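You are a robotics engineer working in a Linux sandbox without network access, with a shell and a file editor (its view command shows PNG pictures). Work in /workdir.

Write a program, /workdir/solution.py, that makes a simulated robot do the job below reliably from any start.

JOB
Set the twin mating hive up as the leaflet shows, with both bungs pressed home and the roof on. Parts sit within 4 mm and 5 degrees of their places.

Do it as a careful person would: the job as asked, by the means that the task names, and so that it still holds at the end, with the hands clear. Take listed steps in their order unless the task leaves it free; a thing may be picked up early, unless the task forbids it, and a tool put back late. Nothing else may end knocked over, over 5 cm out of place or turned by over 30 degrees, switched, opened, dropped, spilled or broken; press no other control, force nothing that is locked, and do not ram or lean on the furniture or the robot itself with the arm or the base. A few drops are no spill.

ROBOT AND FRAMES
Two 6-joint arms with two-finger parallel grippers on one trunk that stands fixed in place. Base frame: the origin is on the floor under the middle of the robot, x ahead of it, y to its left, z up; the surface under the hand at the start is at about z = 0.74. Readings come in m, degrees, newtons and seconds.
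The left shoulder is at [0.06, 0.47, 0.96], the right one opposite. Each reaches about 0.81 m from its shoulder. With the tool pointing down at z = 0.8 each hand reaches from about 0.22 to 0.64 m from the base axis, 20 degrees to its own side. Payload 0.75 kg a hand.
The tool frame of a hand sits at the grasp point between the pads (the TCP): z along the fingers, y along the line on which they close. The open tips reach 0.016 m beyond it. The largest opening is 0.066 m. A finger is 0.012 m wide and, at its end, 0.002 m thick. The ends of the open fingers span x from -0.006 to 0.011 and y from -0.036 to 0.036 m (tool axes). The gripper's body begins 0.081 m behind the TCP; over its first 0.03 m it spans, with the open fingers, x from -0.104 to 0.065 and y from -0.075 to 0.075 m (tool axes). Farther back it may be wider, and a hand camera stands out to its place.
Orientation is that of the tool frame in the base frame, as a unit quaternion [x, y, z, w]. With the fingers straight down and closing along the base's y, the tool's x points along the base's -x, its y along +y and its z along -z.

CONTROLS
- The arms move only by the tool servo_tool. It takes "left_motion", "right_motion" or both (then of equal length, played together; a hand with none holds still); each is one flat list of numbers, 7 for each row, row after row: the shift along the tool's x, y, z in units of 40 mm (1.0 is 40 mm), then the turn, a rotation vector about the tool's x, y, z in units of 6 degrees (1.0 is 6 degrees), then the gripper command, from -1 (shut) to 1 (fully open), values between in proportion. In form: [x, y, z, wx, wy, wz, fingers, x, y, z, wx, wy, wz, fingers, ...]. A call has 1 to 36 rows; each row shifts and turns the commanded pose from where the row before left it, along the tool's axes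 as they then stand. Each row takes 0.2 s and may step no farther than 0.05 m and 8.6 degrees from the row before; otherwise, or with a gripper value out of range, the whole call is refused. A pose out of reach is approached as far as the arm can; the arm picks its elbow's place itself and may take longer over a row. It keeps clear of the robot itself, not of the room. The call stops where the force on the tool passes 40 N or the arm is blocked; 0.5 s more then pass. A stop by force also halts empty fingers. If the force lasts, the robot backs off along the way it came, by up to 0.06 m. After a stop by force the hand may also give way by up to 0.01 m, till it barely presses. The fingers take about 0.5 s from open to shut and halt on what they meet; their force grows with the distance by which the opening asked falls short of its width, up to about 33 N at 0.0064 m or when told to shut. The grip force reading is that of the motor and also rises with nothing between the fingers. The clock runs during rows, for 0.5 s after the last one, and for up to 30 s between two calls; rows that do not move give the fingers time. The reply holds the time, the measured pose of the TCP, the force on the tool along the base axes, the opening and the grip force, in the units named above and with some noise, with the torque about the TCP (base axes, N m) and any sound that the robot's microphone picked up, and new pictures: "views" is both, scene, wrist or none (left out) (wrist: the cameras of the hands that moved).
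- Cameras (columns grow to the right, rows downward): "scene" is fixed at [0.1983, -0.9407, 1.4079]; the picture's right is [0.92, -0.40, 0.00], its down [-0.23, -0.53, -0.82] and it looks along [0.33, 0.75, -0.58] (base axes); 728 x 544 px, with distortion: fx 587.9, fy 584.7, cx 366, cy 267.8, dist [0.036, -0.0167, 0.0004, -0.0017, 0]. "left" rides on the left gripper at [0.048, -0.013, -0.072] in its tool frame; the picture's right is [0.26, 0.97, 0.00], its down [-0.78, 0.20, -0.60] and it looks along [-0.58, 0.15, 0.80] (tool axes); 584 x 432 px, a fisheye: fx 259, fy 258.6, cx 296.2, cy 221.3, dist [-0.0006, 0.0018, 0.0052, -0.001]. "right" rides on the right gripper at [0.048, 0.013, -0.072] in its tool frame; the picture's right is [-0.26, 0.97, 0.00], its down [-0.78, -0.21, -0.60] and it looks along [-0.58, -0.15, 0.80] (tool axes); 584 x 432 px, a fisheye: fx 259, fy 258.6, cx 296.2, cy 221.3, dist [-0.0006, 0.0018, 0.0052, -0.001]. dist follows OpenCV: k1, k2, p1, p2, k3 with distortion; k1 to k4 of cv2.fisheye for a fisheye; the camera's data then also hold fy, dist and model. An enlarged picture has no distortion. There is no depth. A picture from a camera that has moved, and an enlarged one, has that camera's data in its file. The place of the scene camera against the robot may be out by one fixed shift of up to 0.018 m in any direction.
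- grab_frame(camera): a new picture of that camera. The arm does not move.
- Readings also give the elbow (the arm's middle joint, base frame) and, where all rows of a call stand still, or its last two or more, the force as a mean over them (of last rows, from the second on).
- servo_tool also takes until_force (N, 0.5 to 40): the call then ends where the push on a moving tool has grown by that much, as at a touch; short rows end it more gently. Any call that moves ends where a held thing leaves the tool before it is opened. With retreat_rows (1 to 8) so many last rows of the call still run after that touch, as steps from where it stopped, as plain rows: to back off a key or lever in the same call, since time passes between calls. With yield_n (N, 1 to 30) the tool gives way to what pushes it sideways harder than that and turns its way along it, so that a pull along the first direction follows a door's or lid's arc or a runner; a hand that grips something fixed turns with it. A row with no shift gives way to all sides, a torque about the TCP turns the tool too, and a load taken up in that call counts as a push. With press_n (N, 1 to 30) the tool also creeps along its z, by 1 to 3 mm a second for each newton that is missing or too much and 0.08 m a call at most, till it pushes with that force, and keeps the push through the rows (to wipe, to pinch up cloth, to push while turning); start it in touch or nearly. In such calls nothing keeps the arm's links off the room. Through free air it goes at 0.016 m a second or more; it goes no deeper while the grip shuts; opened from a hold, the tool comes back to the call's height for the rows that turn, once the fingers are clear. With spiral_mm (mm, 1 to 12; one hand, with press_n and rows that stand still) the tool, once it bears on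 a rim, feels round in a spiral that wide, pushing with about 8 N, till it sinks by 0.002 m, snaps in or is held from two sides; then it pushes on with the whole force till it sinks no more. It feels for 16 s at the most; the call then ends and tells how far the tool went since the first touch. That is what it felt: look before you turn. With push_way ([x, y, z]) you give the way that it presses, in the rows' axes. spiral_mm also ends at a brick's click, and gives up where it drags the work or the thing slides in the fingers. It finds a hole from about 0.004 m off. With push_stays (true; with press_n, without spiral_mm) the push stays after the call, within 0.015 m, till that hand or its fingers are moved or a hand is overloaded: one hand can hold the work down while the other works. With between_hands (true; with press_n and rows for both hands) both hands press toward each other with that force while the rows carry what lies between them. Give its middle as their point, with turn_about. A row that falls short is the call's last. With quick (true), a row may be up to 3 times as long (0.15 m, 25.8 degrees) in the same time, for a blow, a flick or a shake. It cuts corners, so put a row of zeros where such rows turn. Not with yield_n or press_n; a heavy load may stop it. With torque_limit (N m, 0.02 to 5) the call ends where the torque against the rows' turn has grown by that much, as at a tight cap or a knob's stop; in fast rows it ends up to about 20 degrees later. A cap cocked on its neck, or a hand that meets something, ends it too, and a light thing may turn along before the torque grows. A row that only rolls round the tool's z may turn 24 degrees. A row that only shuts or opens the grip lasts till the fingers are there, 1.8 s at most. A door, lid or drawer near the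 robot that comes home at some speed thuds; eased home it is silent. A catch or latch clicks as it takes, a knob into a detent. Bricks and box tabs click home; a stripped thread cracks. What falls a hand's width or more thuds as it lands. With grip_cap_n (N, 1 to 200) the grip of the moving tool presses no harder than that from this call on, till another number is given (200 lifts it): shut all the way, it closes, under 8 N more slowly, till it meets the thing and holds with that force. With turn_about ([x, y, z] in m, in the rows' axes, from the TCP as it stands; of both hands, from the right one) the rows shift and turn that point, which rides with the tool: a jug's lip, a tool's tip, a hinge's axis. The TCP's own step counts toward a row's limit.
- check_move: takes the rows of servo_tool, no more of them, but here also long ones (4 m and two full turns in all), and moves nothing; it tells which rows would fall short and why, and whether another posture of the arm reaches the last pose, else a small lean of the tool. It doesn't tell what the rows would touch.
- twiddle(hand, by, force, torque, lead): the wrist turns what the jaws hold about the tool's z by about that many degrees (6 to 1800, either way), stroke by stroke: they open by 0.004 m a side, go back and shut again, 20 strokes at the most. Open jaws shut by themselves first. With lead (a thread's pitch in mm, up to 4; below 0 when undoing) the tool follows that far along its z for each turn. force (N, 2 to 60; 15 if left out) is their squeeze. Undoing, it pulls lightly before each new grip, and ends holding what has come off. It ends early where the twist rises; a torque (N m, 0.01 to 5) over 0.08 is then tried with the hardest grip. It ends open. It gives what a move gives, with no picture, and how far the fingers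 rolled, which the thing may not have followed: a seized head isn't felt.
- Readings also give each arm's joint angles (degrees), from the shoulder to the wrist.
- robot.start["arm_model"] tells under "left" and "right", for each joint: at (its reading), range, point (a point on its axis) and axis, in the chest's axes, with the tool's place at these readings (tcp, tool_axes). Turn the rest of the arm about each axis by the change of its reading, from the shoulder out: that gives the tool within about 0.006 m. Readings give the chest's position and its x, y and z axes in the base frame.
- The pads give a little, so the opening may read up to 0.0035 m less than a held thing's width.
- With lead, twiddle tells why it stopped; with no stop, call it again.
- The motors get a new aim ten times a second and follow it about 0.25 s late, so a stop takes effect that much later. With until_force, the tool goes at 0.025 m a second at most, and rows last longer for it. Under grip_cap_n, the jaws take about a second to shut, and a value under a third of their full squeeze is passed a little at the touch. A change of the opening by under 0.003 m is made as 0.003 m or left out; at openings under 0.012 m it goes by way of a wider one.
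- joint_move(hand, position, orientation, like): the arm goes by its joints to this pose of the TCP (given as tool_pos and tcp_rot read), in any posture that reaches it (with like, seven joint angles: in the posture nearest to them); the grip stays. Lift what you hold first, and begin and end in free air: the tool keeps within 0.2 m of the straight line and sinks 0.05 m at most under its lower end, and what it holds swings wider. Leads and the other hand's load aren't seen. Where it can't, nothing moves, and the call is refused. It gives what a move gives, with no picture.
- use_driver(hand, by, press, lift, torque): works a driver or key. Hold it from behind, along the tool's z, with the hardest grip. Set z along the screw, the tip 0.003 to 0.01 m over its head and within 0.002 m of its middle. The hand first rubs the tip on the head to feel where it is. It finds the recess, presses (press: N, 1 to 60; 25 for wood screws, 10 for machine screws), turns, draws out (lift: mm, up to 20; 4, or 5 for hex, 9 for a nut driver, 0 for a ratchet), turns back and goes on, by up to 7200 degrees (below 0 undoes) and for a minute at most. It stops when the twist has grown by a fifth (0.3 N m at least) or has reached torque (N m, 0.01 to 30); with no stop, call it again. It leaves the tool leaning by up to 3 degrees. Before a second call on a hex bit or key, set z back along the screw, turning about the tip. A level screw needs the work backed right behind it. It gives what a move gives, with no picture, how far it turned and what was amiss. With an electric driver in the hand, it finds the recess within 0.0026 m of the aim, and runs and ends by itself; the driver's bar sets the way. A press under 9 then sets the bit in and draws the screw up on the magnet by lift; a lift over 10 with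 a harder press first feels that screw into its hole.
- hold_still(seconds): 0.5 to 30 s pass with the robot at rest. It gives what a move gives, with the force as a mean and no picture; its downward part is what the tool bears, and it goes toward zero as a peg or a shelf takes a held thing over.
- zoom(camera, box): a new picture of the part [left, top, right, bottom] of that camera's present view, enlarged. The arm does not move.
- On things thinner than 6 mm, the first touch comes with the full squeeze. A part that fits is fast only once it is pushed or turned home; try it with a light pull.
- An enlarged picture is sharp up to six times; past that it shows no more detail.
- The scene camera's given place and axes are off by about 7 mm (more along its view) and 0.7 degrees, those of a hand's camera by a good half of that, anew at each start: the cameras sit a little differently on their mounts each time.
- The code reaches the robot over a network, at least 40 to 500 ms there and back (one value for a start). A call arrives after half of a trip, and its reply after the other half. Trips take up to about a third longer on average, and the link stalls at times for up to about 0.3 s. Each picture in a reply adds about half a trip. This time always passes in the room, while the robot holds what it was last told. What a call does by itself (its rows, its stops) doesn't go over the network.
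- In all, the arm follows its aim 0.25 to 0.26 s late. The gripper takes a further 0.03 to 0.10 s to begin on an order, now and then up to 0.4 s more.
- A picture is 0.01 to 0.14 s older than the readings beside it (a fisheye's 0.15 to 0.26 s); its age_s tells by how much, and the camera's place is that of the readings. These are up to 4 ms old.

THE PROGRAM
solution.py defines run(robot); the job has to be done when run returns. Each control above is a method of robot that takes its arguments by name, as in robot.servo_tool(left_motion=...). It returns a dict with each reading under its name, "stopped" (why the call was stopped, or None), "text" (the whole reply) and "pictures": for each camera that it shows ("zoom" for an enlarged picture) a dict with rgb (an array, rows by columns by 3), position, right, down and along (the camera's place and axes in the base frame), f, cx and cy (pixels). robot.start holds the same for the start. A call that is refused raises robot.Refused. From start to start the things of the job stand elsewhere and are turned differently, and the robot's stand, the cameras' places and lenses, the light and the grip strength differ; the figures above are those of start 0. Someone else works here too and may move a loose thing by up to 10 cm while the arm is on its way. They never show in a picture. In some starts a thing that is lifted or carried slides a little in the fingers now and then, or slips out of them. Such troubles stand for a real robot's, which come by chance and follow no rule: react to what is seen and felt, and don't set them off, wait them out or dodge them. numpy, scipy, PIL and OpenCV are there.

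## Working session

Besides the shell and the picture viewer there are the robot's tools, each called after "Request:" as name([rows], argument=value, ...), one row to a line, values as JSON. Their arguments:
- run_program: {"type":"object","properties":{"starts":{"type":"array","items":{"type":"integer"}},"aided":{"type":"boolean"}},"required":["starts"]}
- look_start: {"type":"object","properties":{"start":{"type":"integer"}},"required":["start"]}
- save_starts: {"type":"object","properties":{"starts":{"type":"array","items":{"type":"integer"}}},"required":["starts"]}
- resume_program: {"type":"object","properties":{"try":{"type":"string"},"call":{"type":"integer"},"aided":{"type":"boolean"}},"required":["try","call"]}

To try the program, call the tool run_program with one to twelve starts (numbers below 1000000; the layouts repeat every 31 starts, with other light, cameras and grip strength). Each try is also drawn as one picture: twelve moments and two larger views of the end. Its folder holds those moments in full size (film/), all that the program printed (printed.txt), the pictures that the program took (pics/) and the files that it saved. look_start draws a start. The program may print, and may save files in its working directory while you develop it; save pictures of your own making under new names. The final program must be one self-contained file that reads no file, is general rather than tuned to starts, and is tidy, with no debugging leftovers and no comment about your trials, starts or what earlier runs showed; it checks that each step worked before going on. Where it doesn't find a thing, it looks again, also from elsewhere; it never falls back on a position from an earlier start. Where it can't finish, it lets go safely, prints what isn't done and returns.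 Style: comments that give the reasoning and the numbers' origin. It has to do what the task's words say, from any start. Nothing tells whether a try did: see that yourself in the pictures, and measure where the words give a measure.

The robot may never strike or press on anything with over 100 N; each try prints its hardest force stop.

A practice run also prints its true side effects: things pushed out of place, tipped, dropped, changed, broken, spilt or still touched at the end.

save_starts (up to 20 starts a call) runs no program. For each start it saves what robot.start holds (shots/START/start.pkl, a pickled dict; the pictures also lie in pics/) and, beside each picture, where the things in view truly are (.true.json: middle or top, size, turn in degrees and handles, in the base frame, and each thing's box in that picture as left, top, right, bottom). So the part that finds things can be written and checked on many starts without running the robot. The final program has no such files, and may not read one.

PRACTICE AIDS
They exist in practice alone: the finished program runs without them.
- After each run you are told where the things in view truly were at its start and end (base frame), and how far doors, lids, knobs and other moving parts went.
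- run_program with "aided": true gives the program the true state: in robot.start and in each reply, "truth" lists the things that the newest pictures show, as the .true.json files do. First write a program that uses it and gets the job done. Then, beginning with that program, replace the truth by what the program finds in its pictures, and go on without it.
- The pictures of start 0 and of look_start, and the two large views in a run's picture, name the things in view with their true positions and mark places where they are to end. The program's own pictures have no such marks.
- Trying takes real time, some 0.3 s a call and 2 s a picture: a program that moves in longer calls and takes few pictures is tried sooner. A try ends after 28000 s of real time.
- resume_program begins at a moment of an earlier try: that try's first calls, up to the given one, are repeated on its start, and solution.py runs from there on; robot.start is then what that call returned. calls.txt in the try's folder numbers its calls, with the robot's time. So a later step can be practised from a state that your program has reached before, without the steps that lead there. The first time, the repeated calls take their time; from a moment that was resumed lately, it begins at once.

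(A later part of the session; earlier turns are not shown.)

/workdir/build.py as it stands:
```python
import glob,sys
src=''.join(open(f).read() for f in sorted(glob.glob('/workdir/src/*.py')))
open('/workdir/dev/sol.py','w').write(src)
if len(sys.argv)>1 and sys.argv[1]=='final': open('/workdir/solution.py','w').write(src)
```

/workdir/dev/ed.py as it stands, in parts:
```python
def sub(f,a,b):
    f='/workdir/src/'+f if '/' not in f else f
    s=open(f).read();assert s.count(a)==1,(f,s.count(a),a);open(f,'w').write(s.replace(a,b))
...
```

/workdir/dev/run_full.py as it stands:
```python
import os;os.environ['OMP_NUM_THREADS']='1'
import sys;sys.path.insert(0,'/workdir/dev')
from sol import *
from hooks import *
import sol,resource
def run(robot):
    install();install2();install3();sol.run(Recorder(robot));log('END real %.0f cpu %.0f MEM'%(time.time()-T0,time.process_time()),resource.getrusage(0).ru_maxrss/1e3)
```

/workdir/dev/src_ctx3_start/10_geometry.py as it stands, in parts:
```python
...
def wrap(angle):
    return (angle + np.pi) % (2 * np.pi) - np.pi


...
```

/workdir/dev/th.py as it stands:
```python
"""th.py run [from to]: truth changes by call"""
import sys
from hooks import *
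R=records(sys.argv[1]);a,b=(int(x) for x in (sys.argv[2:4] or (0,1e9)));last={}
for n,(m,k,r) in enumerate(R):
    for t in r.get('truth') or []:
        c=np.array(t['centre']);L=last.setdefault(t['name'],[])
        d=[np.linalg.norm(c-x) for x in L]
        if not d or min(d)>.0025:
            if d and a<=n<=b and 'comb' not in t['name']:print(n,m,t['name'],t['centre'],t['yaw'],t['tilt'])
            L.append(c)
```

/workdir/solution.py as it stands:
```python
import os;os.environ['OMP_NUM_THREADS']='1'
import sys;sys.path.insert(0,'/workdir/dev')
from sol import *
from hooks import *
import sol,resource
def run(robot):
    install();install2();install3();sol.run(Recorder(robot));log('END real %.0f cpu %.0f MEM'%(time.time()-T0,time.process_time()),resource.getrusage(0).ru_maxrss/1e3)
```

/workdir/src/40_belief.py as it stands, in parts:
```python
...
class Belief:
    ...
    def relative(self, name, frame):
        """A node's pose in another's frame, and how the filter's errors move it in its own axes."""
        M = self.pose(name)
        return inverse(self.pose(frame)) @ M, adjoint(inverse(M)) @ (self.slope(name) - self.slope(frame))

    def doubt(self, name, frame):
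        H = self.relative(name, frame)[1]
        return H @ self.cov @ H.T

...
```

```bash
cd /workdir && cp -r src bak/src_034a && cat src/00_head* src/10_geometry* && grep -n "doubt\|wrap(" -r src dev/*.py | grep -v "^dev/sol.py"
```

```text
"""Sets up the twin mating hive as its leaflet shows."""

import collections
import contextlib
import functools
import itertools

import cv2
import numpy as np
from scipy.sparse import csr_matrix
from scipy.sparse.csgraph import dijkstra
from scipy.spatial import ConvexHull
from scipy.spatial.distance import cdist
from scipy.spatial.transform import Rotation


# ---------------------------------------------------------------------------------------------
# Rigid motions.  A pose is a 4 x 4 matrix; a small motion is (shift, rotation vector).
# ---------------------------------------------------------------------------------------------

MM = 0.001
DEG = np.pi / 180
UP = np.array([0.0, 0.0, 1.0])


def unit(v):
    v = np.asarray(v, float)
    return v / np.maximum(np.linalg.norm(v, axis=-1, keepdims=True), 1e-12)


def pose(R=None, p=None):
    """A pose, or a stack of poses, from rotations and places."""
    R = np.eye(3) if R is None else np.asarray(R, float)
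    p = np.zeros(3) if p is None else np.asarray(p, float)
    M = np.zeros(np.broadcast_shapes(R.shape[:-2], p.shape[:-1]) + (4, 4))
    M[..., :3, :3], M[..., :3, 3], M[..., 3, 3] = R, p, 1
    return M


def turn(axis, angle):
    """Rotation(s) about the x (0), y (1) or z (2) axis."""
    c, s = np.cos(angle), np.sin(angle)
    R = np.zeros(np.shape(angle) + (3, 3))
    i, j = (axis + 1) % 3, (axis + 2) % 3
    R[..., axis, axis], R[..., i, i], R[..., j, j], R[..., i, j], R[..., j, i] = 1, c, c, -s, s
    return R


def shift(x=0.0, y=0.0, z=0.0):
    return pose(p=(x, y, z))


def standing(x, y, z, yaw):
    """The pose of an upright thing."""
    return pose(turn(2, yaw), np.stack(np.broadcast_arrays(x, y, z), -1))


HALF_TURN = standing(0, 0, 0, np.pi)


def yaw_of(M):
    return np.arctan2(M[..., 1, 0], M[..., 0, 0])


def wrap(angle):
    return (angle + np.pi) % (2 * np.pi) - np.pi


def inverse(M):
    R = np.swapaxes(M[..., :3, :3], -1, -2)
    return pose(R, -(R @ M[..., :3, 3:])[..., 0])


def apply(M, points):
    return points @ np.swapaxes(M[..., :3, :3], -1, -2) + M[..., None, :3, 3].reshape(
        M.shape[:-2] + (1,) * (np.ndim(points) > 1) + (3,))


def motion(d):
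    """The pose that a shift and a rotation vector describe."""
    d = np.asarray(d, float)
    return pose(Rotation.from_rotvec(d[..., 3:]).as_matrix(), d[..., :3])


def difference(A, B):
    """The motion, in A's own axes, that takes A to B."""
    D = inverse(A) @ B
    return np.concatenate([D[..., :3, 3], Rotation.from_matrix(D[..., :3, :3]).as_rotvec()], -1)


def gap(A, B):
    """Distance and angle between two poses."""
    d = difference(A, B)
    return np.linalg.norm(d[..., :3], axis=-1), np.linalg.norm(d[..., 3:], axis=-1)


def blend(A, B, fractions):
    """Poses on the straight way from A to B."""
    return A @ motion(np.outer(fractions, difference(A, B)))


def skew(v):
    return np.cross(np.eye(3), v)


def adjoint(M):
    """Turns a small motion in M's own axes into the same motion in the base frame."""
    R = M[:3, :3]
    return np.block([[R, skew(M[:3, 3]) @ R], [np.zeros((3, 3)), R]])
src/10_geometry.py:51:def wrap(angle):
src/62_search.py:138:    def test(self, kind, M, doubts, tumbled):
src/62_search.py:139:        """The match near a guess with doubts in height, tilt and turn; its merit tells how likely it is the thing."""
src/62_search.py:144:        # Along the bench the guess itself is the doubt; in height and tilt the camera's is, too.
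src/62_search.py:146:        cov = level_spread(M, 3 + 35 * shape.radius, *doubts) + H @ world.cov @ H.T
src/62_search.py:172:        matches = sorted((self.test(kind, M, doubts, tumbled) for M, doubts in guesses), key=lambda match: -match.merit)
src/75_seeking.py:24:        """Looks at things through the scene camera, enlarged if in doubt; those that are gone become missing."""
src/75_seeking.py:76:        """Looks closely at a thing that only one view has shown.  In doubt it is sought afresh: both must agree."""
src/40_belief.py:66:    def doubt(self, name, frame):
dev/e1.py:34:        # Each guess comes with its doubts in height, tilt and turn.
dev/e1.py:41:            guesses += [(M @ HALF_TURN, doubts) for M, doubts in guesses[:2]]
dev/e1.py:43:        for M, doubts in guesses:
dev/e1.py:47:            # Along the bench the guess itself is the doubt; in height and tilt the camera's is, too.
dev/e1.py:49:            cov = level_spread(M, 3 + 35 * shape.radius, *doubts) + H @ world.cov @ H.T
dev/e31.py:27:between('62_search.py',"    def find(self",None,'''    def test(self, kind, M, doubts, tumbled):
dev/e31.py:28:        """The match near a guess, which has doubts in height, tilt and turn; its merit tells how likely it is the thing."""
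dev/e31.py:33:        # Along the bench the guess itself is the doubt; in height and tilt the camera's is, too.
dev/e31.py:35:        cov = level_spread(M, 3 + 35 * shape.radius, *doubts) + H @ world.cov @ H.T
dev/e31.py:57:        matches = sorted((self.test(kind, M, doubts, tumbled) for M, doubts in guesses), key=lambda match: -match.merit)
dev/e31.py:96:        """Takes a close look at a thing that only one view has shown.  In doubt it is sought afresh; the two finds have to agree."""
dev/e32.py:59:sub('62_search.py','''        matches = sorted((self.test(kind, M, doubts, tumbled) for M, doubts in guesses), key=lambda match: -match.merit)
dev/e32.py:60:''','''        matches = sorted((self.test(kind, M, doubts, tumbled) for M, doubts in guesses), key=lambda match: -match.merit)
dev/e4.py:94:        """Looks at things through the scene camera, at doubtful ones also enlarged; those that are gone become missing."""
dev/hooks.py:97:    sd=np.sqrt(np.diag(w.doubt(name,b)))
dev/t20.py:8:        if d>.66 and k!='hive':o.append(f'{k} {f1(c,3)} d{d:.3f} near{near:.3f} tilt{np.degrees(np.arctan2(M[2,1],M[2,2])):.0f} relyaw{np.degrees(wrap(yaw_of(M)-np.arctan2(v[1],v[0]))):.0f};')
dev/t3.py:31:        if got:OUT.setdefault((f,h),[]).append((p['tag'],angles_of(p['r'],h),T,B.pose(h),np.sqrt(np.diag(B.doubt(h,None))),got))
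dev/t8.py:10:        if k=='hive':ok=ok and abs(wrap(yaw_of(m.found)-yaw_of([M for kk,M in TH if kk==k][0])))<.1
```

```bash
cd /workdir && cat src/40_belief.py && sed -n 85,110p dev/hooks.py
```

```text
# ---------------------------------------------------------------------------------------------
# What is believed about the world: one Kalman filter over the cameras, the hands and the things.
# Every picture tells only where a thing lies as seen from a camera; the filter shares that out.
# ---------------------------------------------------------------------------------------------

def spread(shift_mm, turn_deg):
    """A covariance from standard deviations, each one number or one for each axis."""
    return np.diag(np.r_[np.ones(3) * shift_mm * MM, np.ones(3) * turn_deg * DEG] ** 2)


class Node:
    """A pose relative to a parent node or to the base, or else a plain list of constants."""

    def __init__(self, parent, local, index, shape):
        self.parent, self.local, self.index, self.shape = parent, local, index, shape

    def correct(self, step):
        self.local = self.local @ motion(step) if self.local.ndim == 2 else self.local + step


class Belief:
    def __init__(self):
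        self.nodes, self.cov, self.imagined = {}, np.zeros((0, 0)), {}

    def add(self, name, parent, local, cov, shape=None):
        """Sets a node anew, forgetting all that tied it to the others."""
        if name in self.nodes:
            index = self.nodes[name].index
        else:
            index, self.cov = slice(len(self.cov), len(self.cov) + len(cov)), np.pad(self.cov, (0, len(cov)))
        self.nodes[name] = Node(parent, local, index, shape)
        self.cov[index], self.cov[:, index] = 0, 0
        self.cov[index, index] = cov

    def pose(self, name):
        if name is None:
            return np.eye(4)
        node = self.nodes[name]
        return self.imagined[name] if name in self.imagined else self.pose(node.parent) @ node.local

    @contextlib.contextmanager
    def imagining(self, poses):
        """For planning: some nodes lie elsewhere for a while."""
        before, self.imagined = self.imagined, self.imagined | poses
        try:
            yield
        finally:
            self.imagined = before

    def slope(self, name):
        """How the filter's errors move a node, as a small motion in the base frame."""
        if name is None:
            return np.zeros((6, len(self.cov)))
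        node = self.nodes[name]
        J = self.slope(node.parent)
        J[:, node.index] = adjoint(self.pose(name))
        return J

    def relative(self, name, frame):
        """A node's pose in another's frame, and how the filter's errors move it in its own axes."""
        M = self.pose(name)
        return inverse(self.pose(frame)) @ M, adjoint(inverse(M)) @ (self.slope(name) - self.slope(frame))

    def doubt(self, name, frame):
        H = self.relative(name, frame)[1]
        return H @ self.cov @ H.T

    def update(self, H, surprise, noise):
        gain = np.linalg.solve(H @ self.cov @ H.T + noise, H @ self.cov).T
        rest = np.eye(len(self.cov)) - gain @ H
        self.cov = rest @ self.cov @ rest.T + gain @ noise @ gain.T
        step = gain @ surprise
        for node in self.nodes.values():
            node.correct(step[node.index])

    def loosen(self, name, cov):
        index = self.nodes[name].index
        self.cov[index, index] += cov

    def attach(self, name, parent):
        """Hands a node over to another parent without moving it."""
        node = self.nodes[name]
        node.local, H = self.relative(name, parent)
        node.parent = parent
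        self.carry(name, H)

    def carry(self, name, H):
        """The node's error becomes H times the filter's errors."""
        change = np.eye(len(self.cov))
        change[self.nodes[name].index] = H
        self.cov = change @ self.cov @ change.T
    def g(s,*a,**k):
        if before:log(before(s,*a,**k))
        r=f(s,*a,**k)
        if after:log(after(s,r,*a,**k))
        return r
    setattr(cls,name,g)
def seat_off(w,name):
    k=sol.kind_of(name)
    if k not in sol.SEATS or 'hive' not in w.things or name not in w.things:return ''
    seats=[sol.Seat('hive',S@L) for S in sol.SEATS[k] for L in sol.likenesses(k)[:2]] if k!='bung' else [sol.Seat(n,sol.shift(z=.004)) for n in w.seated if 'cover' in n]
    if not seats:return ''
    o,b=min(((w.off_seat(name,S),S.base) for S in seats),key=lambda o:np.linalg.norm(o[0][0][:2])+.05*np.linalg.norm(o[0][1]))
    sd=np.sqrt(np.diag(w.doubt(name,b)))
    return 'off'+f1(o[0]*1000)+f1(np.degrees(o[1]))+' sd'+f1(sd[:3]*1000)+f1(np.degrees(sd[3:]))
def true_off(w,name):
    NM={'divider':'divider','frame':'mini frame','feeder':'mini feeder','cover':'inner cover','roof':'mating hive roof','slide':'queen guard slide','bung':'cork bung'}
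    k=sol.kind_of(name);tr=getattr(w.robot,'truth',None) or [];hv=[t for t in tr if t['name']=='twin mating hive'];T=[t for t in tr if t['name']==NM[k]]
    if not hv or not T:return ''
    hv=hv[0];Rz=sol.turn(2,np.radians(hv['yaw']));o=np.array(hv['centre'])+Rz@[0,.010,0];o[2]=.74
    d,t=min((((np.array(t['centre'])-o)@Rz-sol.apply(S,w.shapes[k].centre),t) for t in T for S in sol.SEATS[k]),key=lambda e:np.linalg.norm(e[0]))
    return f1(d*1000,0)+'t%d'%t['tilt']
def checkpoint(w,tag):
    r=w.robot;w.robot=None;keep={k:w.__dict__.pop(k) for k in('shapes','robot_shapes','grips','_m','_pic') if k in w.__dict__}
    sh={n:x.shape for n,x in w.nodes.items()};ids={id(v):('s',k) for k,v in keep['shapes'].items()}|{id(v):('r',k) for k,v in keep['robot_shapes'].items()}
    for x in w.nodes.values():x.shape=ids.get(id(x.shape))
    os.makedirs('cp',exist_ok=True);pickle.dump(w,open(f'cp/{r.n+r.base}.pkl','wb'))
```

```bash
cd /workdir && cat > dev/unused.py <<'E'
import ast,collections,sys,re
src=open('/workdir/dev/sol.py').read()
t=ast.parse(src)
defs=[];uses=collections.Counter()
for n in ast.walk(t):
    if isinstance(n,(ast.FunctionDef,ast.ClassDef)):defs.append(n.name)
    elif isinstance(n,ast.Name):
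        if isinstance(n.ctx,ast.Load):uses[n.id]+=1
        else:defs.append(n.id)
    elif isinstance(n,ast.Attribute):
        if isinstance(n.ctx,ast.Load):uses[n.attr]+=1
        else:defs.append(n.attr)
    elif isinstance(n,ast.arg):defs.append(n.arg)
    elif isinstance(n,ast.alias):defs.append((n.asname or n.name).split('.')[0])
print(sorted({d for d in defs if not uses[d] and not d.startswith('__')}))
# locals never read in their function
for f in ast.walk(t):
    if isinstance(f,ast.FunctionDef):
        st={n.id for n in ast.walk(f) if isinstance(n,ast.Name) and not isinstance(n.ctx,ast.Load)}|{a.arg for a in f.args.args}
        ld={n.id for n in ast.walk(f) if isinstance(n,ast.Name) and isinstance(n.ctx,ast.Load)}
        u=st-ld-{'_','self'}
        if u:print(f.name,u)
E
python build.py && python dev/unused.py
```

```text
['_', 'doubt', 'run', 'wrap']
```

```bash
cd /workdir && python - <<'E'
import sys;sys.path.insert(0,'dev')
from ed import sub
sub('10_geometry.py','''def wrap(angle):
    return (angle + np.pi) % (2 * np.pi) - np.pi


''','')
sub('40_belief.py','''    def doubt(self, name, frame):
        H = self.relative(name, frame)[1]
        return H @ self.cov @ H.T

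''','')
p='dev/hooks.py';s=open(p).read()
s=s.replace("    sd=np.sqrt(np.diag(w.doubt(name,b)))\n","    H=w.relative(name,b)[1];sd=np.sqrt(np.diag(H@w.cov@H.T))\n")
open(p,'w').write(s)
E
grep -n "wrap(\|doubt(" dev/hooks.py dev/ps.py dev/ov.py dev/th.py; python build.py && python dev/unused.py; cat dev/ed.py; diff solution.py dev/run_full.py && echo same
```

```text
['_', 'run']
def sub(f,a,b):
    f='/workdir/src/'+f if '/' not in f else f
    s=open(f).read();assert s.count(a)==1,(f,s.count(a),a);open(f,'w').write(s.replace(a,b))
def between(f,a,b,new):
    f='/workdir/src/'+f if '/' not in f else f
    s=open(f).read();i=s.index(a);j=s.index(b,i+1) if b else len(s);open(f,'w').write(s[:i]+new+s[j:])
same
```

Request:
run_program(starts=[26,27,28,29,30,47])

```text
start 26: the program ran to its end; ended at 1473 s after 698 calls; force stops 1, the hardest at 40 N; side effects: none; picture: runs/034_start26/film.png
truly, at the start (base frame, m): twin mating hive middle [0.557, 0.066, 0.797], turned -95.0 degrees; divider middle [0.405, 0.402, 0.8], turned 0.0 degrees; mini frame middle [0.58, 0.407, 0.799], turned 0.0 degrees; mini frame middle [0.58, 0.359, 0.799], turned 0.0 degrees; mini frame middle [0.58, 0.311, 0.799], turned 0.0 degrees; mini frame middle [0.58, 0.263, 0.799], turned 0.0 degrees; mini feeder middle [0.419, 0.261, 0.78], turned 5.0 degrees; queen guard slide middle [0.377, -0.146, 0.76], turned -162.0 degrees; inner cover middle [0.359, 0.151, 0.752], turned 2.0 degrees; mini feeder middle [0.353, 0.334, 0.78], turned -17.0 degrees; queen guard slide middle [0.418, -0.219, 0.744], turned -93.0 degrees; inner cover middle [0.355, -0.029, 0.752], turned -1.0 degrees; mating hive roof middle [0.608, -0.325, 0.775], turned 6.0 degrees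; cork bung middle [0.484, -0.18, 0.749], turned 154.0 degrees; cork bung middle [0.623, -0.155, 0.749], turned 92.0 degrees
truly, at the end (base frame, m): twin mating hive middle [0.449, 0.052, 0.797], turned -170.0 degrees; divider middle [0.451, 0.042, 0.802], turned 100.0 degrees; mini frame middle [0.427, 0.038, 0.804], turned -80.0 degrees; mini frame middle [0.474, 0.047, 0.804], turned -80.0 degrees; mini frame middle [0.509, 0.053, 0.804], turned -80.0 degrees; mini frame middle [0.392, 0.032, 0.804], turned -80.0 degrees; mini feeder middle [0.357, 0.024, 0.809], turned -80.0 degrees; queen guard slide middle [0.377, 0.114, 0.777], turned -170.0 degrees; inner cover middle [0.513, 0.053, 0.862], turned 10.0 degrees; mini feeder middle [0.545, 0.059, 0.809], turned 100.0 degrees; queen guard slide middle [0.495, 0.136, 0.777], turned -170.0 degrees; inner cover middle [0.389, 0.031, 0.862], turned -170.0 degrees; mating hive roof middle [0.452, 0.043, 0.875], turned 10.0 degrees; cork bung middle [0.389, 0.031, 0.865], turned -131.0 degrees; comb section middle [0.369, 1.072, 0.794], turned -89.0 degrees; comb section middle [0.451, 1.072, 0.794], turned -90.0 degrees

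start 27: the program ran to its end; ended at 1275 s after 633 calls; force stops 0; side effects: none; picture: runs/034_start27/film.png
truly, at the start (base frame, m): twin mating hive middle [0.621, 0.053, 0.797], turned -91.0 degrees; divider middle [0.405, 0.402, 0.8], turned 0.0 degrees; mini frame middle [0.58, 0.407, 0.799], turned 0.0 degrees; mini frame middle [0.58, 0.359, 0.799], turned 0.0 degrees; mini frame middle [0.58, 0.311, 0.799], turned 0.0 degrees; mini frame middle [0.58, 0.263, 0.799], turned 0.0 degrees; mini feeder middle [0.423, 0.276, 0.78], turned -7.0 degrees; queen guard slide middle [0.377, -0.218, 0.752], turned -74.0 degrees; inner cover middle [0.355, 0.139, 0.752], turned 171.0 degrees; mini feeder middle [0.41, 0.346, 0.78], turned 0.0 degrees; queen guard slide middle [0.576, -0.155, 0.744], turned -2.0 degrees; inner cover middle [0.372, -0.028, 0.752], turned 1.0 degrees; mating hive roof middle [0.529, -0.349, 0.775], turned 12.0 degrees; cork bung middle [0.49, -0.173, 0.749], turned 144.0 degrees; cork bung middle [0.658, -0.14, 0.749], turned -64.0 degrees
truly, at the end (base frame, m): twin mating hive middle [0.432, 0.08, 0.797], turned -113.0 degrees; divider middle [0.442, 0.077, 0.802], turned 157.0 degrees; mini frame middle [0.432, 0.054, 0.804], turned -23.0 degrees; mini frame middle [0.45, 0.099, 0.804], turned -23.0 degrees; mini frame middle [0.465, 0.13, 0.804], turned -23.0 degrees; mini frame middle [0.418, 0.022, 0.804], turned -23.0 degrees; mini feeder middle [0.479, 0.164, 0.809], turned -23.0 degrees; queen guard slide middle [0.387, 0.165, 0.777], turned -113.0 degrees; inner cover middle [0.467, 0.134, 0.862], turned 67.0 degrees; mini feeder middle [0.404, -0.011, 0.809], turned 157.0 degrees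; queen guard slide middle [0.34, 0.054, 0.777], turned -113.0 degrees; inner cover middle [0.417, 0.018, 0.862], turned -113.0 degrees; mating hive roof middle [0.44, 0.078, 0.875], turned 68.0 degrees; cork bung middle [0.417, 0.018, 0.865], turned 116.0 degrees
truly, parts that move: brown honey box left front ear turns from 90 (shut) to 0 (open) degrees: -0 at the start, -0 to -0 on the way, -0 at the end

start 28: the program ran to its end; ended at 1405 s after 659 calls; force stops 0; side effects: none; picture: runs/034_start28/film.png
truly, at the start (base frame, m): twin mating hive middle [0.553, 0.015, 0.797], turned -91.0 degrees; divider middle [0.355, 0.352, 0.8], turned 0.0 degrees; mini frame middle [0.53, 0.357, 0.799], turned 0.0 degrees; mini frame middle [0.53, 0.309, 0.799], turned 0.0 degrees; mini frame middle [0.53, 0.261, 0.799], turned 0.0 degrees; mini frame middle [0.53, 0.213, 0.799], turned 0.0 degrees; mini feeder middle [0.489, 0.506, 0.78], turned 50.0 degrees; queen guard slide middle [0.328, -0.296, 0.744], turned -102.0 degrees; inner cover middle [0.332, 0.092, 0.752], turned 0.0 degrees; mini feeder middle [0.397, 0.248, 0.78], turned -115.0 degrees; queen guard slide middle [0.324, -0.199, 0.76], turned -178.0 degrees; inner cover middle [0.315, -0.077, 0.752], turned 11.0 degrees; mating hive roof middle [0.521, -0.414, 0.775], turned -121.0 degrees; cork bung middle [0.627, -0.177, 0.749], turned 29.0 degrees; cork bung middle [0.558, -0.183, 0.749], turned 164.0 degrees
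truly, at the end (base frame, m): twin mating hive middle [0.385, 0.047, 0.797], turned 178.0 degrees; divider middle [0.385, 0.037, 0.802], turned 88.0 degrees; mini frame middle [0.409, 0.037, 0.804], turned 88.0 degrees; mini frame middle [0.361, 0.037, 0.804], turned 88.0 degrees; mini frame middle [0.326, 0.04, 0.804], turned -92.0 degrees; mini frame middle [0.443, 0.036, 0.804], turned -92.0 degrees; mini feeder middle [0.29, 0.041, 0.809], turned 88.0 degrees; inner cover middle [0.448, 0.034, 0.862], turned 178.0 degrees; mini feeder middle [0.481, 0.034, 0.809], turned 88.0 degrees; inner cover middle [0.322, 0.04, 0.862], turned -2.0 degrees; mating hive roof middle [0.387, 0.037, 0.875], turned 178.0 degrees; comb section middle [0.319, 1.022, 0.794], turned -89.0 degrees; comb section middle [0.401, 1.022, 0.794], turned -90.0 degrees
truly, parts that move: brown honey box left front ear turns from 90 (shut) to 0 (open) degrees: -0 at the start, -0 to -0 on the way, -0 at the end

start 29: the program ran to its end; ended at 1358 s after 620 calls; force stops 0; side effects: none; picture: runs/034_start29/film.png
truly, at the start (base frame, m): twin mating hive middle [0.507, 0.003, 0.797], turned -86.0 degrees; divider middle [0.355, 0.352, 0.8], turned 0.0 degrees; mini frame middle [0.53, 0.357, 0.799], turned 0.0 degrees; mini frame middle [0.53, 0.309, 0.799], turned 0.0 degrees; mini frame middle [0.53, 0.261, 0.799], turned 0.0 degrees; mini frame middle [0.53, 0.213, 0.799], turned 0.0 degrees; mini feeder middle [0.324, 0.231, 0.78], turned 8.0 degrees; queen guard slide middle [0.401, -0.177, 0.744], turned -7.0 degrees; inner cover middle [0.318, 0.11, 0.752], turned 80.0 degrees; mini feeder middle [0.415, 0.466, 0.78], turned 146.0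 degrees; queen guard slide middle [0.51, -0.198, 0.744], turned -97.0 degrees; inner cover middle [0.316, -0.058, 0.752], turned 95.0 degrees; mating hive roof middle [0.531, -0.369, 0.775], turned 10.0 degrees; cork bung middle [0.638, -0.114, 0.749], turned 2.0 degrees; cork bung middle [0.612, -0.217, 0.749], turned -17.0 degrees
truly, at the end (base frame, m): twin mating hive middle [0.387, 0.02, 0.797], turned -158.0 degrees; divider middle [0.391, 0.01, 0.802], turned 112.0 degrees; mini frame middle [0.369, 0.002, 0.804], turned -67.0 degrees; mini frame middle [0.414, 0.02, 0.804], turned -68.0 degrees; mini frame middle [0.336, -0.012, 0.804], turned -67.0 degrees; mini frame middle [0.445, 0.033, 0.804], turned -68.0 degrees; mini feeder middle [0.48, 0.047, 0.809], turned 113.0 degrees; queen guard slide middle [0.414, 0.112, 0.777], turned -158.0 degrees; inner cover middle [0.334, -0.013, 0.862], turned 22.0 degrees; mini feeder middle [0.303, -0.027, 0.809], turned 112.0 degrees; inner cover middle [0.45, 0.035, 0.862], turned -157.0 degrees; mating hive roof middle [0.391, 0.01, 0.875], turned -158.0 degrees; comb section middle [0.319, 1.022, 0.794], turned -89.0 degrees; comb section middle [0.401, 1.022, 0.794], turned -90.0 degrees

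start 30: the program ran to its end; ended at 1766 s after 756 calls; force stops 0; side effects: none; picture: runs/034_start30/film.png
truly, at the start (base frame, m): twin mating hive middle [0.569, -0.051, 0.797], turned -6.0 degrees; divider middle [0.355, 0.252, 0.8], turned 0.0 degrees; mini frame middle [0.53, 0.257, 0.799], turned 0.0 degrees; mini frame middle [0.53, 0.209, 0.799], turned 0.0 degrees; mini frame middle [0.53, 0.161, 0.799], turned 0.0 degrees; mini frame middle [0.53, 0.113, 0.799], turned 0.0 degrees; mini feeder middle [0.335, 0.146, 0.78], turned -135.0 degrees; queen guard slide middle [0.608, -0.205, 0.744], turned 43.0 degrees; inner cover middle [0.323, -0.01, 0.752], turned -7.0 degrees; mini feeder middle [0.449, 0.344, 0.78], turned -168.0 degrees; queen guard slide middle [0.319, -0.434, 0.744], turned -131.0 degrees; inner cover middle [0.318, -0.175, 0.752], turned 1.0 degrees; mating hive roof middle [0.496, -0.529, 0.775], turned -62.0 degrees; cork bung middle [0.511, -0.229, 0.749], turned -61.0 degrees; cork bung middle [0.49, -0.313, 0.749], turned -168.0 degrees
truly, at the end (base frame, m): twin mating hive middle [0.395, -0.072, 0.797], turned -124.0 degrees; divider middle [0.404, -0.078, 0.802], turned 146.0 degrees; mini frame middle [0.389, -0.098, 0.804], turned -34.0 degrees; mini frame middle [0.417, -0.057, 0.804], turned -34.0 degrees; mini frame middle [0.37, -0.127, 0.804], turned -34.0 degrees; mini frame middle [0.435, -0.029, 0.804], turned -34.0 degrees; mini feeder middle [0.457, 0.001, 0.809], turned -34.0 degrees; queen guard slide middle [0.3, -0.08, 0.777], turned -124.0 degrees; inner cover middle [0.438, -0.026, 0.862], turned 56.0 degrees; mini feeder middle [0.349, -0.157, 0.809], turned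 -34.0 degrees; queen guard slide middle [0.367, 0.019, 0.777], turned -124.0 degrees; inner cover middle [0.369, -0.13, 0.862], turned 56.0 degrees; mating hive roof middle [0.402, -0.078, 0.875], turned -125.0 degrees; cork bung middle [0.438, -0.026, 0.865], turned -72.0 degrees; cork bung middle [0.369, -0.13, 0.865], turned 124.0 degrees; comb section middle [0.319, 0.922, 0.794], turned -89.0 degrees

start 47: the program ran to its end; ended at 1392 s after 671 calls; force stops 0; side effects: none; picture: runs/034_start47/film.png
truly, at the start (base frame, m): twin mating hive middle [0.619, -0.074, 0.797], turned 8.0 degrees; divider middle [0.405, 0.302, 0.8], turned 0.0 degrees; mini frame middle [0.58, 0.307, 0.799], turned 0.0 degrees; mini frame middle [0.58, 0.259, 0.799], turned 0.0 degrees; mini frame middle [0.58, 0.211, 0.799], turned 0.0 degrees; mini frame middle [0.58, 0.163, 0.799], turned 0.0 degrees; mini feeder middle [0.531, 0.085, 0.78], turned 11.0 degrees; queen guard slide middle [0.339, -0.255, 0.775], turned -90.0 degrees; inner cover middle [0.37, 0.044, 0.752], turned 2.0 degrees; mini feeder middle [0.541, 0.4, 0.78], turned -93.0 degrees; queen guard slide middle [0.355, -0.331, 0.744], turned -44.0 degrees; inner cover middle [0.363, -0.137, 0.752], turned 7.0 degrees; mating hive roof middle [0.582, -0.402, 0.775], turned 7.0 degrees; cork bung middle [0.541, -0.259, 0.749], turned 173.0 degrees; cork bung middle [0.616, -0.249, 0.749], turned 89.0 degrees; comb section middle [0.369, 0.972, 0.794], turned -89.0 degrees
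truly, at the end (base frame, m): twin mating hive middle [0.447, 0.018, 0.797], turned 6.0 degrees; divider middle [0.446, 0.027, 0.802], turned 96.0 degrees; mini frame middle [0.505, 0.034, 0.804], turned -84.0 degrees; mini frame middle [0.388, 0.021, 0.804], turned -84.0 degrees; mini frame middle [0.421, 0.024, 0.804], turned -84.0 degrees; mini feeder middle [0.54, 0.038, 0.809], turned 96.0 degrees; mating hive roof middle [0.446, 0.029, 0.875], turned 6.0 degrees
```

```bash
cd /workdir && cat dev/hl | head -20; for s in 26 27 28; do echo "== $s"; dev/hl 034_start$s | cut -c1-3500; done
```

```text
#!/usr/bin/env python
"""hl RUN [from-call]: one-line story"""
import sys,re
out=[];n0=int(sys.argv[2]) if len(sys.argv)>2 else 0;n=0
for l in open(f'/workdir/runs/{sys.argv[1]}/log.txt'):
    w=l.split();m=re.search(r'#(\d+)',l)
    if m:n=int(m[1])
    if not w or n<n0:continue
    sh=lambda s:s.replace('right','R').replace('left','L').replace('the ','')
    if w[0]=='REACH':out.append(f"{w[1]}{w[2][0].upper()}:{''.join(w[3:[i for i,x in enumerate(w) if x.startswith('pinch')][0]])}")
    elif w[0]=='CONFIRM':out.append('?'+w[2]+(w[3] if w[3:] and w[3].isdigit() else ''))
    elif w[0]=='SET':out.append('set')
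    elif w[0]=='CHECK':out.append('OK.')
    elif w[0] in('PASS','PUTDOWN','DRAWOUT','SEEK','BLIND','HAUL','TOUCH'):out.append(w[0].lower())
    elif w[0]=='REFIT':out.append('refit'+w[1][0])
    elif w[0]=='press(2,)' and 'swayTrue' in l:out.append('~')
    elif w[0]=='TROUBLE':out.append('['+sh(' '.join(w[1:]))[:75].replace('stopped: stopped in row','row').replace(' hand)',')')+']')
    elif w[0]=='NOTE' and 'heard' in l:out.append('<'+' '.join(w[3:])+'>')
    elif w[0] in('CRASH','END'):out.append(l.strip())
print(sys.argv[1],' '.join(out))
== 26
034_start26 ?slide1 ?slide2 ?bung2 #48L:cover2 putdown #70R:cover1 putdown #91L:hive haul [#122 L arm cannot reach that far] #126L:divider set ~ ~ OK. #162L:feeder2 set OK. #190L:feeder1 set OK. #217L:frame1 set OK. #245L:frame2 set OK. #274L:frame3 set ~ ~ OK. #317L:frame4 set ~ ~ OK. #364R:slide1 pass #377L:slide1 set ~ ~ OK. #413R:slide2 [#420 R arm row 1 (R): force on tool passed its lim] seek ?slide2 #434R:slide2 pass #445L:slide2 set OK. #480R:cover1 set ~ OK. #507L:cover2 set OK. #537R:bung2 [#541 bung 2 is not where it was] seek ?bung2 #556R:bung2 set OK. touch <snap> OK. #607R:bung1 set OK. touch <snap> OK. #662R:roof set ~ OK. END real 2473 cpu 186 MEM 410.168
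== 27
034_start27 ?slide1 ?slide2 ?bung2 #44L:cover1 putdown #63L:cover2 putdown #87R:hive haul #112L:hive haul #140L:divider set OK. #171L:feeder1 set ~ OK. #203L:feeder2 set OK. #229L:frame3 set OK. #255L:frame4 set OK. #279L:frame1 set ~ OK. #310L:frame2 set OK. #337R:slide2 pass #350L:slide2 set ~ ~ ~ OK. #389R:slide1 pass #403L:slide1 set OK. #439L:cover2 set OK. #467L:cover1 set ~ OK. #499R:bung1 set OK. touch <snap> OK. #547R:bung2 set ~ OK. touch <snap> OK. #599R:roof set ~ OK. END real 2249 cpu 156 MEM 357.88
== 28
034_start28 ?slide1 ?slide2 ?bung1 ?bung2 ?slide1 #63L:cover2 putdown #85L:cover1 putdown #107L:hive haul #145L:divider set OK. #175L:feeder2 set OK. #202L:feeder1 set OK. #233L:frame1 set OK. #265L:frame2 set OK. #292L:frame3 set ~ ~ OK. #336L:frame4 set ~ OK. #366R:slide1 pass #380L:slide1 set OK. #425R:slide2 pass #440L:slide2 set ~ ~ ~ OK. #480L:cover2 set ~ OK. #507L:cover1 set OK. #535R:bung1 set OK. touch <snap> OK. #578R:bung2 set OK. touch <snap> OK. #623R:roof set OK. END real 2413 cpu 174 MEM 364.364
```

```bash
cd /workdir && for s in 29 30 47; do echo "== $s"; dev/hl 034_start$s | cut -c1-3500; done; for s in 26 27 28 29 30 47; do echo $s; cat runs/034_start$s/printed.txt | head -5; done; ls runs/034_start26
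```

```text
== 29
034_start29 ?slide1 ?slide2 ?bung2 #51L:cover2 putdown #73R:cover1 putdown #95R:hive haul #134L:divider set ~ OK. #169L:feeder2 set ~ OK. #200L:feeder1 set OK. #226L:frame4 set OK. #253L:frame3 set OK. #278L:frame2 set ~ OK. #308L:frame1 set OK. #334R:slide1 pass #348L:slide1 set OK. #387R:slide2 pass #401L:slide2 set OK. #435R:cover1 set OK. #465L:cover2 set ~ OK. #493R:bung1 set OK. touch <snap> OK. #538R:bung2 set OK. touch <snap> OK. #585R:roof set OK. END real 2311 cpu 162 MEM 360.508
== 30
034_start30 ?slide1 ?slide2 #42R:cover1 putdown #64L:cover2 putdown #85R:hive haul #142L:divider set OK. #185L:feeder1 set OK. #215L:feeder2 set OK. #246L:frame4 set ~ OK. #275L:frame3 set OK. #306L:frame2 set OK. #337L:frame1 set ~ OK. #369R:slide1 pass #380L:slide1 set ~ OK. #418R:slide2 pass #431L:slide2 set ~ ~ ~ ~ ~ ~ ~ [#515 L arm stopped: row 1 (row 1: arm can't take that pose from this postur] [#526 slide 2 does not sit R] #533R:slide2 set OK. #568L:cover2 set OK. #599R:cover1 set OK. #626R:bung2 set OK. touch <snap> OK. #683R:bung1 set OK. touch <snap> OK. #727R:roof set ~ OK. END real 2932 cpu 178 MEM 363.712
== 47
034_start47 ?feeder2 ?slide1 ?bung1 ?bung2 #56L:feeder2 putdown #77L:cover1 putdown #99R:cover2 putdown #118R:hive haul #156L:divider set ~ OK. #189L:feeder1 set OK. #217L:feeder2 set OK. #251L:frame2 set OK. #280L:frame3 set ~ ~ OK. #310L:frame1 set OK. #338L:frame4 set ~ OK. #373R:slide2 set ~ ~ ~ OK. #416R:slide1 pass #428L:slide1 pass #443R:slide1 set OK. #480R:cover2 set OK. #505L:cover1 set ~ OK. #536R:bung2 set OK. touch <snap> OK. #588R:bung1 set OK. touch <snap> OK. #641R:roof set OK. END real 2397 cpu 174 MEM 360.444
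26
27
28
29
30
47
calls.pkl
calls.txt
cp
film
film.png
log.txt
pics
printed.txt
solution.py
views.pkl
```

```bash
cd /workdir && dev/seg 034_start26 405 436 | cut -c1-220 | head -70
```

```text
   track #405 scene hive True s0.92/2.25 n445 d (-0.0 -0.1 0.1) (-0.0 0.0 -0.0)
   track #405 scene slide 1 True s0.76/0.69 n34 s0.86/1.81 n70 d (-0.7 2.1 0.6) (2.3 0.5 0.1)
  watch #405 slide 1 off(-0.5 2.0 1.1)(2.6 0.0 0.2) sd(1.9 4. TRUE
 LETGO #405 q(-24 39 95 -69 42 -72) F(-1 3 3) w10.9
    glide #407 miss(-1.6 -1.2 -3.3) 0.2 F(4 -2 -4)
    glide #408 miss(-4.5 -7.5 -2.0) 0.8 F(5 -1 -4)
CHECKPOINT 408 step  real 1576 cpu 124
  (before check off(-0.5 2.0 1.1)(2.6 0.0 0.2) sd(2.4 4.
   track #409 left hive True s0.82/1.55 n450 s0.83/1.57 n450 d (-0.0 0.2 -0.3) (-0.0 -0.0 -0.1)
   vote #409 left slide 1 1 s0.71/1.08 n151 s0.70/1.13 n151 s0.71/1.12 n151
   track #410 scene hive True s0.93/2.30 n448 d (-0.0 -0.0 0.1) (-0.0 0.0 -0.0)
   vote #410 scene slide 1 1 s0.74/1.27 n86 s0.78/1.49 n86 s0.76/1.46 n87
   track #410 left slide 1 True s0.71/1.09 n151 s0.72/1.13 n151 d (-0.2 0.5 -0.5) (1.2 -0.2 -0.2)
   track #410 scene slide 1 True s0.76/1.29 n86 s0.76/1.28 n86 d (-0.2 0.1 0.3) (-0.0 0.0 -0.1)
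 CHECK #410 slide 1 off(-0.4 -0.0 -0.4)(1.1 -0.2 -0.2) sd(0.3 0.4 0.5)(0.2 0.2 0.3) TRUE
CHECKPOINT 410 step  real 1580 cpu 125
   track #411 scene roof True s0.92/2.25 n261 d (-0.0 -0.0 -0.0) (0.0 -0.0 0.0)
   track #411 scene hive True s0.67/0.66 n389 s0.66/0.66 n386 s0.66/0.67 n386 d (0.0 -0.0 0.0) (0.0 0.0 -0.0)
   track #411 scene cover 1 True s0.87/1.89 n107 d (0.0 0.0 -0.0) (-0.0 -0.0 -0.0)
   track #411 scene cover 2 True s0.86/0.87 n185 d (-0.0 0.0 -0.0) (0.0 -0.0 -0.0)
   track #411 scene bung 1 True s0.81/1.26 n26 s0.85/1.44 n26 d (-0.0 -0.0 -0.0) (-0.0 0.0 -0.1)
   track #411 scene slide 2 True s0.51/0.15 n57 s0.63/0.53 n38 s0.65/0.73 n40 d (0.1 0.0 0.1) (-0.7 0.5 -0.8)
   track #411 scene bung 2 True s0.76/0.90 n29 s0.76/0.92 n29 d (-0.0 -0.0 -0.0) (0.0 0.0 0.0)
  travel #413 left miss(-3.8 -1.5 6.3) 0.4 q(70 14 90 0 64 -2) F(-1 -4 -1) w27.7
REACH #413 right slide 2 pinch(0 -1 14) w40 tilt8
  travel #415 right miss(-1.1 -2.3 5.0) 0.5 q(40 24 101 8 51 107) F(-3 -2 2) w65.9
   track #416 right slide stand True s0.55/-0.17 n415 s0.55/-0.17 n415 s0.57/-0.12 n414 d (0.2 1.0 0.1) (0.6 -0.0 0.1)
   track #416 right bung 2 True s0.81/1.39 n42 s0.83/1.46 n42 d (0.8 -0.1 0.2) (0.0 -0.1 -0.3)
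   track #416 right slide 2 True s1.00/2.83 n302 d (0.3 0.2 -1.0) (2.1 0.1 1.1)
    glide #417 miss(-0.1 -0.3 0.4) 0.2 F(-3 -4 1)
   track #418 right slide 2 True s0.85/2.00 n365 s0.85/2.00 n365 d (0.2 -0.3 -0.2) (0.0 0.0 0.6)
    glide #419 miss(-0.2 1.0 0.4) 0.4 F(-5 -5 6)
  STOP #420 stopped in row 1 (right hand): the force on the tool passed its limit at 40 N (the readings are from after the stop); the commanded pose is now the measured o
 LOSE #420 slide 2
TROUBLE #420 the right arm stopped: stopped in row 1 (right hand): the force on the tool passed its limit at 40 N (the readings are from after the stop); the commanded po
    glide #423 miss(0.8 0.7 2.5) 0.6 F(2 1 -2)
    glide #424 miss(-2.5 -1.8 0.4) 0.4 F(-0 0 -3)
CHECKPOINT 424 step  real 1621 cpu 126
SEEK ['slide 2']
  travel #425 right miss(1.3 0.6 10.4) 0.7 q(-46 -21 109 1 62 0) F(3 -2 2) w49.9
   track #426 scene rack True s0.76/0.87 n309 s0.74/0.79 n309 d (-0.0 -0.0 -0.0) (0.0 -0.0 0.0)
   track #426 scene divider stand True s0.81/1.09 n97 s0.84/1.27 n96 d (0.0 0.1 -0.0) (-0.0 0.0 -0.0)
   track #426 scene slide stand True s0.43/-0.53 n94 s0.46/-0.27 n93 s0.42/-0.38 n90 d (-4.7 0.4 0.0) (0.0 -0.0 0.8)
   find #427 scene f730 slide: [s0.56 f0.99 m5.75 n54 (386 -170)] [s0.65 f1.00 m5.57 n46 (377 -138)] [s0.63 f0.99 m5.46 n54 (379 -139)]
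   find #428 scene f4345 slide: [s0.87 f0.99 m7.98 n378 (386 -169)] [s0.83 f0.99 m7.94 n391 (386 -169)] [s0.80 f0.99 m7.57 n332 (388 -177)]
 enter slide 2 (385.8 -167.9 774.2)(-164.6 -0.1 89.5)
CHECKPOINT 428 step  real 1635 cpu 131
CONFIRM #428 slide 2
  travel #429 right miss(-1.0 -1.2 2.6) 0.9 q(24 37 75 36 101 4) F(-5 -2 0) w49.9
CLOSEUP #430 slide 2 right
   track #431 right roof True s0.96/2.29 n50 d (-0.2 -0.7 0.2) (-0.1 -0.0 -0.1)
   track #431 right hive True s0.83/1.39 n298 s0.84/1.43 n300 d (0.4 0.3 0.1) (-0.2 0.0 -0.1)
   track #431 right cover 1 True s0.91/1.67 n111 d (0.0 -0.1 -0.1) (-0.0 -0.0 0.1)
   track #431 right slide stand True s0.41/-0.75 n263 s0.55/-0.14 n275 d (4.3 -3.4 0.1) (0.0 -0.0 -0.7)
   track #431 right bung 1 True s0.98/2.10 n41 d (-0.2 -0.3 0.4) (0.1 0.0 -0.2)
   track #431 right bung 2 True s0.73/1.00 n71 s0.73/0.99 n71 d (-0.1 -0.1 -0.1) (0.0 0.0 -0.0)
   track #431 right slide 2 True s0.91/1.03 n188 d (0.3 -2.2 -1.9) (-0.1 0.0 -0.1)
 LOSE #431 slide 2
   find #432 right f257 slide: [s0.97 f1.00 m7.22 n169 (385 -168)] [s0.97 f1.00 m7.21 n187 (385 -170)] [s0.90 f1.00 m6.60 n72 (385 -160)]
   find #433 right f1374 slide: [s0.98 f0.98 m8.57 n450 (385 -171)] [s0.98 f0.98 m8.57 n450 (385 -171)] [s0.98 f0.98 m8.56 n450 (385 -171)]
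 enter slide 2 (385.2 -170.6 772.6)(-164.6 -0.1 89.7)
CHECKPOINT 433 step  real 1658 cpu 139
   track #434 scene roof True s0.98/2.70 n182 d (-0.0 -0.0 -0.0) (0.0 -0.0 0.0)
   track #434 scene hive True s0.60/0.40 n450 s0.61/0.41 n450 s0.58/0.31 n450 d (0.0 -0.0 0.0) (-0.0 0.0 -0.0)
   track #434 scene cover 1 True s0.92/2.09 n98 d (-0.0 0.0 -0.0) (-0.0 -0.0 -0.0)
   track #434 scene cover 2 True s0.87/0.89 n185 d (-0.0 0.0 -0.0) (0.0 -0.0 -0.0)
   track #434 scene bung 1 True s0.92/1.47 n26 d (0.0 -0.0 -0.0) (-0.0 0.0 -0.1)
   track #434 scene bung 2 True s0.72/0.62 n29 s0.59/0.41 n29 d (-0.0 -0.0 -0.0) (-0.0 0.0 0.0)
   track #434 scene slide 2 True s0.58/0.49 n55 s0.63/0.64 n49 d (-0.0 0.0 -0.0) (0.0 -0.0 -0.1)
REACH #434 right slide 2 pinch(0 -1 14) w40 tilt0
```

```bash
cd /workdir && grep -n "slide 2\|slide 1" runs/034_start26/log.txt | grep "enter\|REACH\|LOSE" | cut -c1-200; sed -n 1,30p dev/ov.py; cd dev && python ov.py 034_start26 416 418 428 431
```

```text
39: enter slide 1 (448.3 -227.9 734.7)(-92.1 -0.0 64.5) 
42: enter slide 2 (384.7 -174.5 769.8)(-161.6 -0.2 89.5) 
103:CLOSEUP #29 slide 1 right
112: LOSE #30 slide 1 
115: enter slide 1 (453.2 -221.1 742.3)(-92.6 -0.2 64.4) 
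120:CLOSEUP #36 slide 2 left
130: LOSE #37 slide 2 
133: enter slide 2 (391.4 -172.4 771.7)(-161.5 -0.1 89.8) 
779:REACH #364 right slide 1 pinch(0 -1 14) w40 tilt2 
798:REACH #377 left slide 1 pinch(0 -14 47) w12 tilt58 
858:REACH #413 right slide 2 pinch(0 -1 14) w40 tilt8 
867: LOSE #420 slide 2 
879: enter slide 2 (385.8 -167.9 774.2)(-164.6 -0.1 89.5) 
883:CLOSEUP #430 slide 2 right
891: LOSE #431 slide 2 
894: enter slide 2 (385.2 -170.6 772.6)(-164.6 -0.1 89.7) 
903:REACH #434 right slide 2 pinch(0 -1 14) w40 tilt0 
920:REACH #445 left slide 2 pinch(0 -14 47) w12 tilt78 
"""overlay: ov.py run n [n...]  -> v/a.png"""
import sys;sys.path.insert(0,'/workdir/dev')
from vt import *
from hooks import *
def overlay(v,size=584,lines=True):
    d=decode(v['rec'])['pictures']['zoom'];pic=Picture(d,v['cam']);k=size/d['rgb'].shape[0]
    im=cv2.resize(np.clip(d['rgb']*1.2,0,255).astype(np.uint8),None,fx=k,fy=k,interpolation=cv2.INTER_AREA if k<1 else cv2.INTER_CUBIC)
    bodies=[(SH[kind_of(n)],M) for n,M in v['things'].items()]+[b for T,w in v['hands'].values() for b in fingers(T,w)]
    for sh,M in bodies if lines else []:
        P=apply(inverse(v['V'])@M,sh.points);P=P[P[:,2]>.02];u=pic.project(P);ok=pic.inside(u);P,u=P[ok],u[ok]
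        if not len(P):continue
        dd=np.max([trace(bodies,v['V'],pic.rays(u+e))[0] for e in([.02,.01],[-.02,-.01],[.01,-.02],[-.01,.02])],0)
        u=np.rint((u[dd>P[:,2]-.0004]+.5)*k-.5).astype(int);im[u[:,1],u[:,0]]=(0,255,255)
    cv2.putText(im,f"{v['n']} {v['cam']}",(4,14),0,.5,(255,255,255),1);return im
def sheet(ims,path='/workdir/v/a.png',width=1500):
    rows=[[]]
    for im in ims:
        if sum(i.shape[1] for i in rows[-1])+im.shape[1]>width:rows.append([])
        rows[-1].append(im)
    rows=[np.hstack(r) for r in rows if r];W=max(r.shape[1] for r in rows)
    cv2.imwrite(path,np.vstack([np.pad(r,((0,0),(0,W-r.shape[1]),(0,0))) for r in rows])[...,::-1])
if __name__=='__main__':
    V=views(sys.argv[1]);size=int(os.environ.get('S',480))
    sheet([overlay(V[min(V,key=lambda n:abs(n-int(a.rstrip('r'))))],size,not a.endswith('r')) for a in sys.argv[2:]])
```

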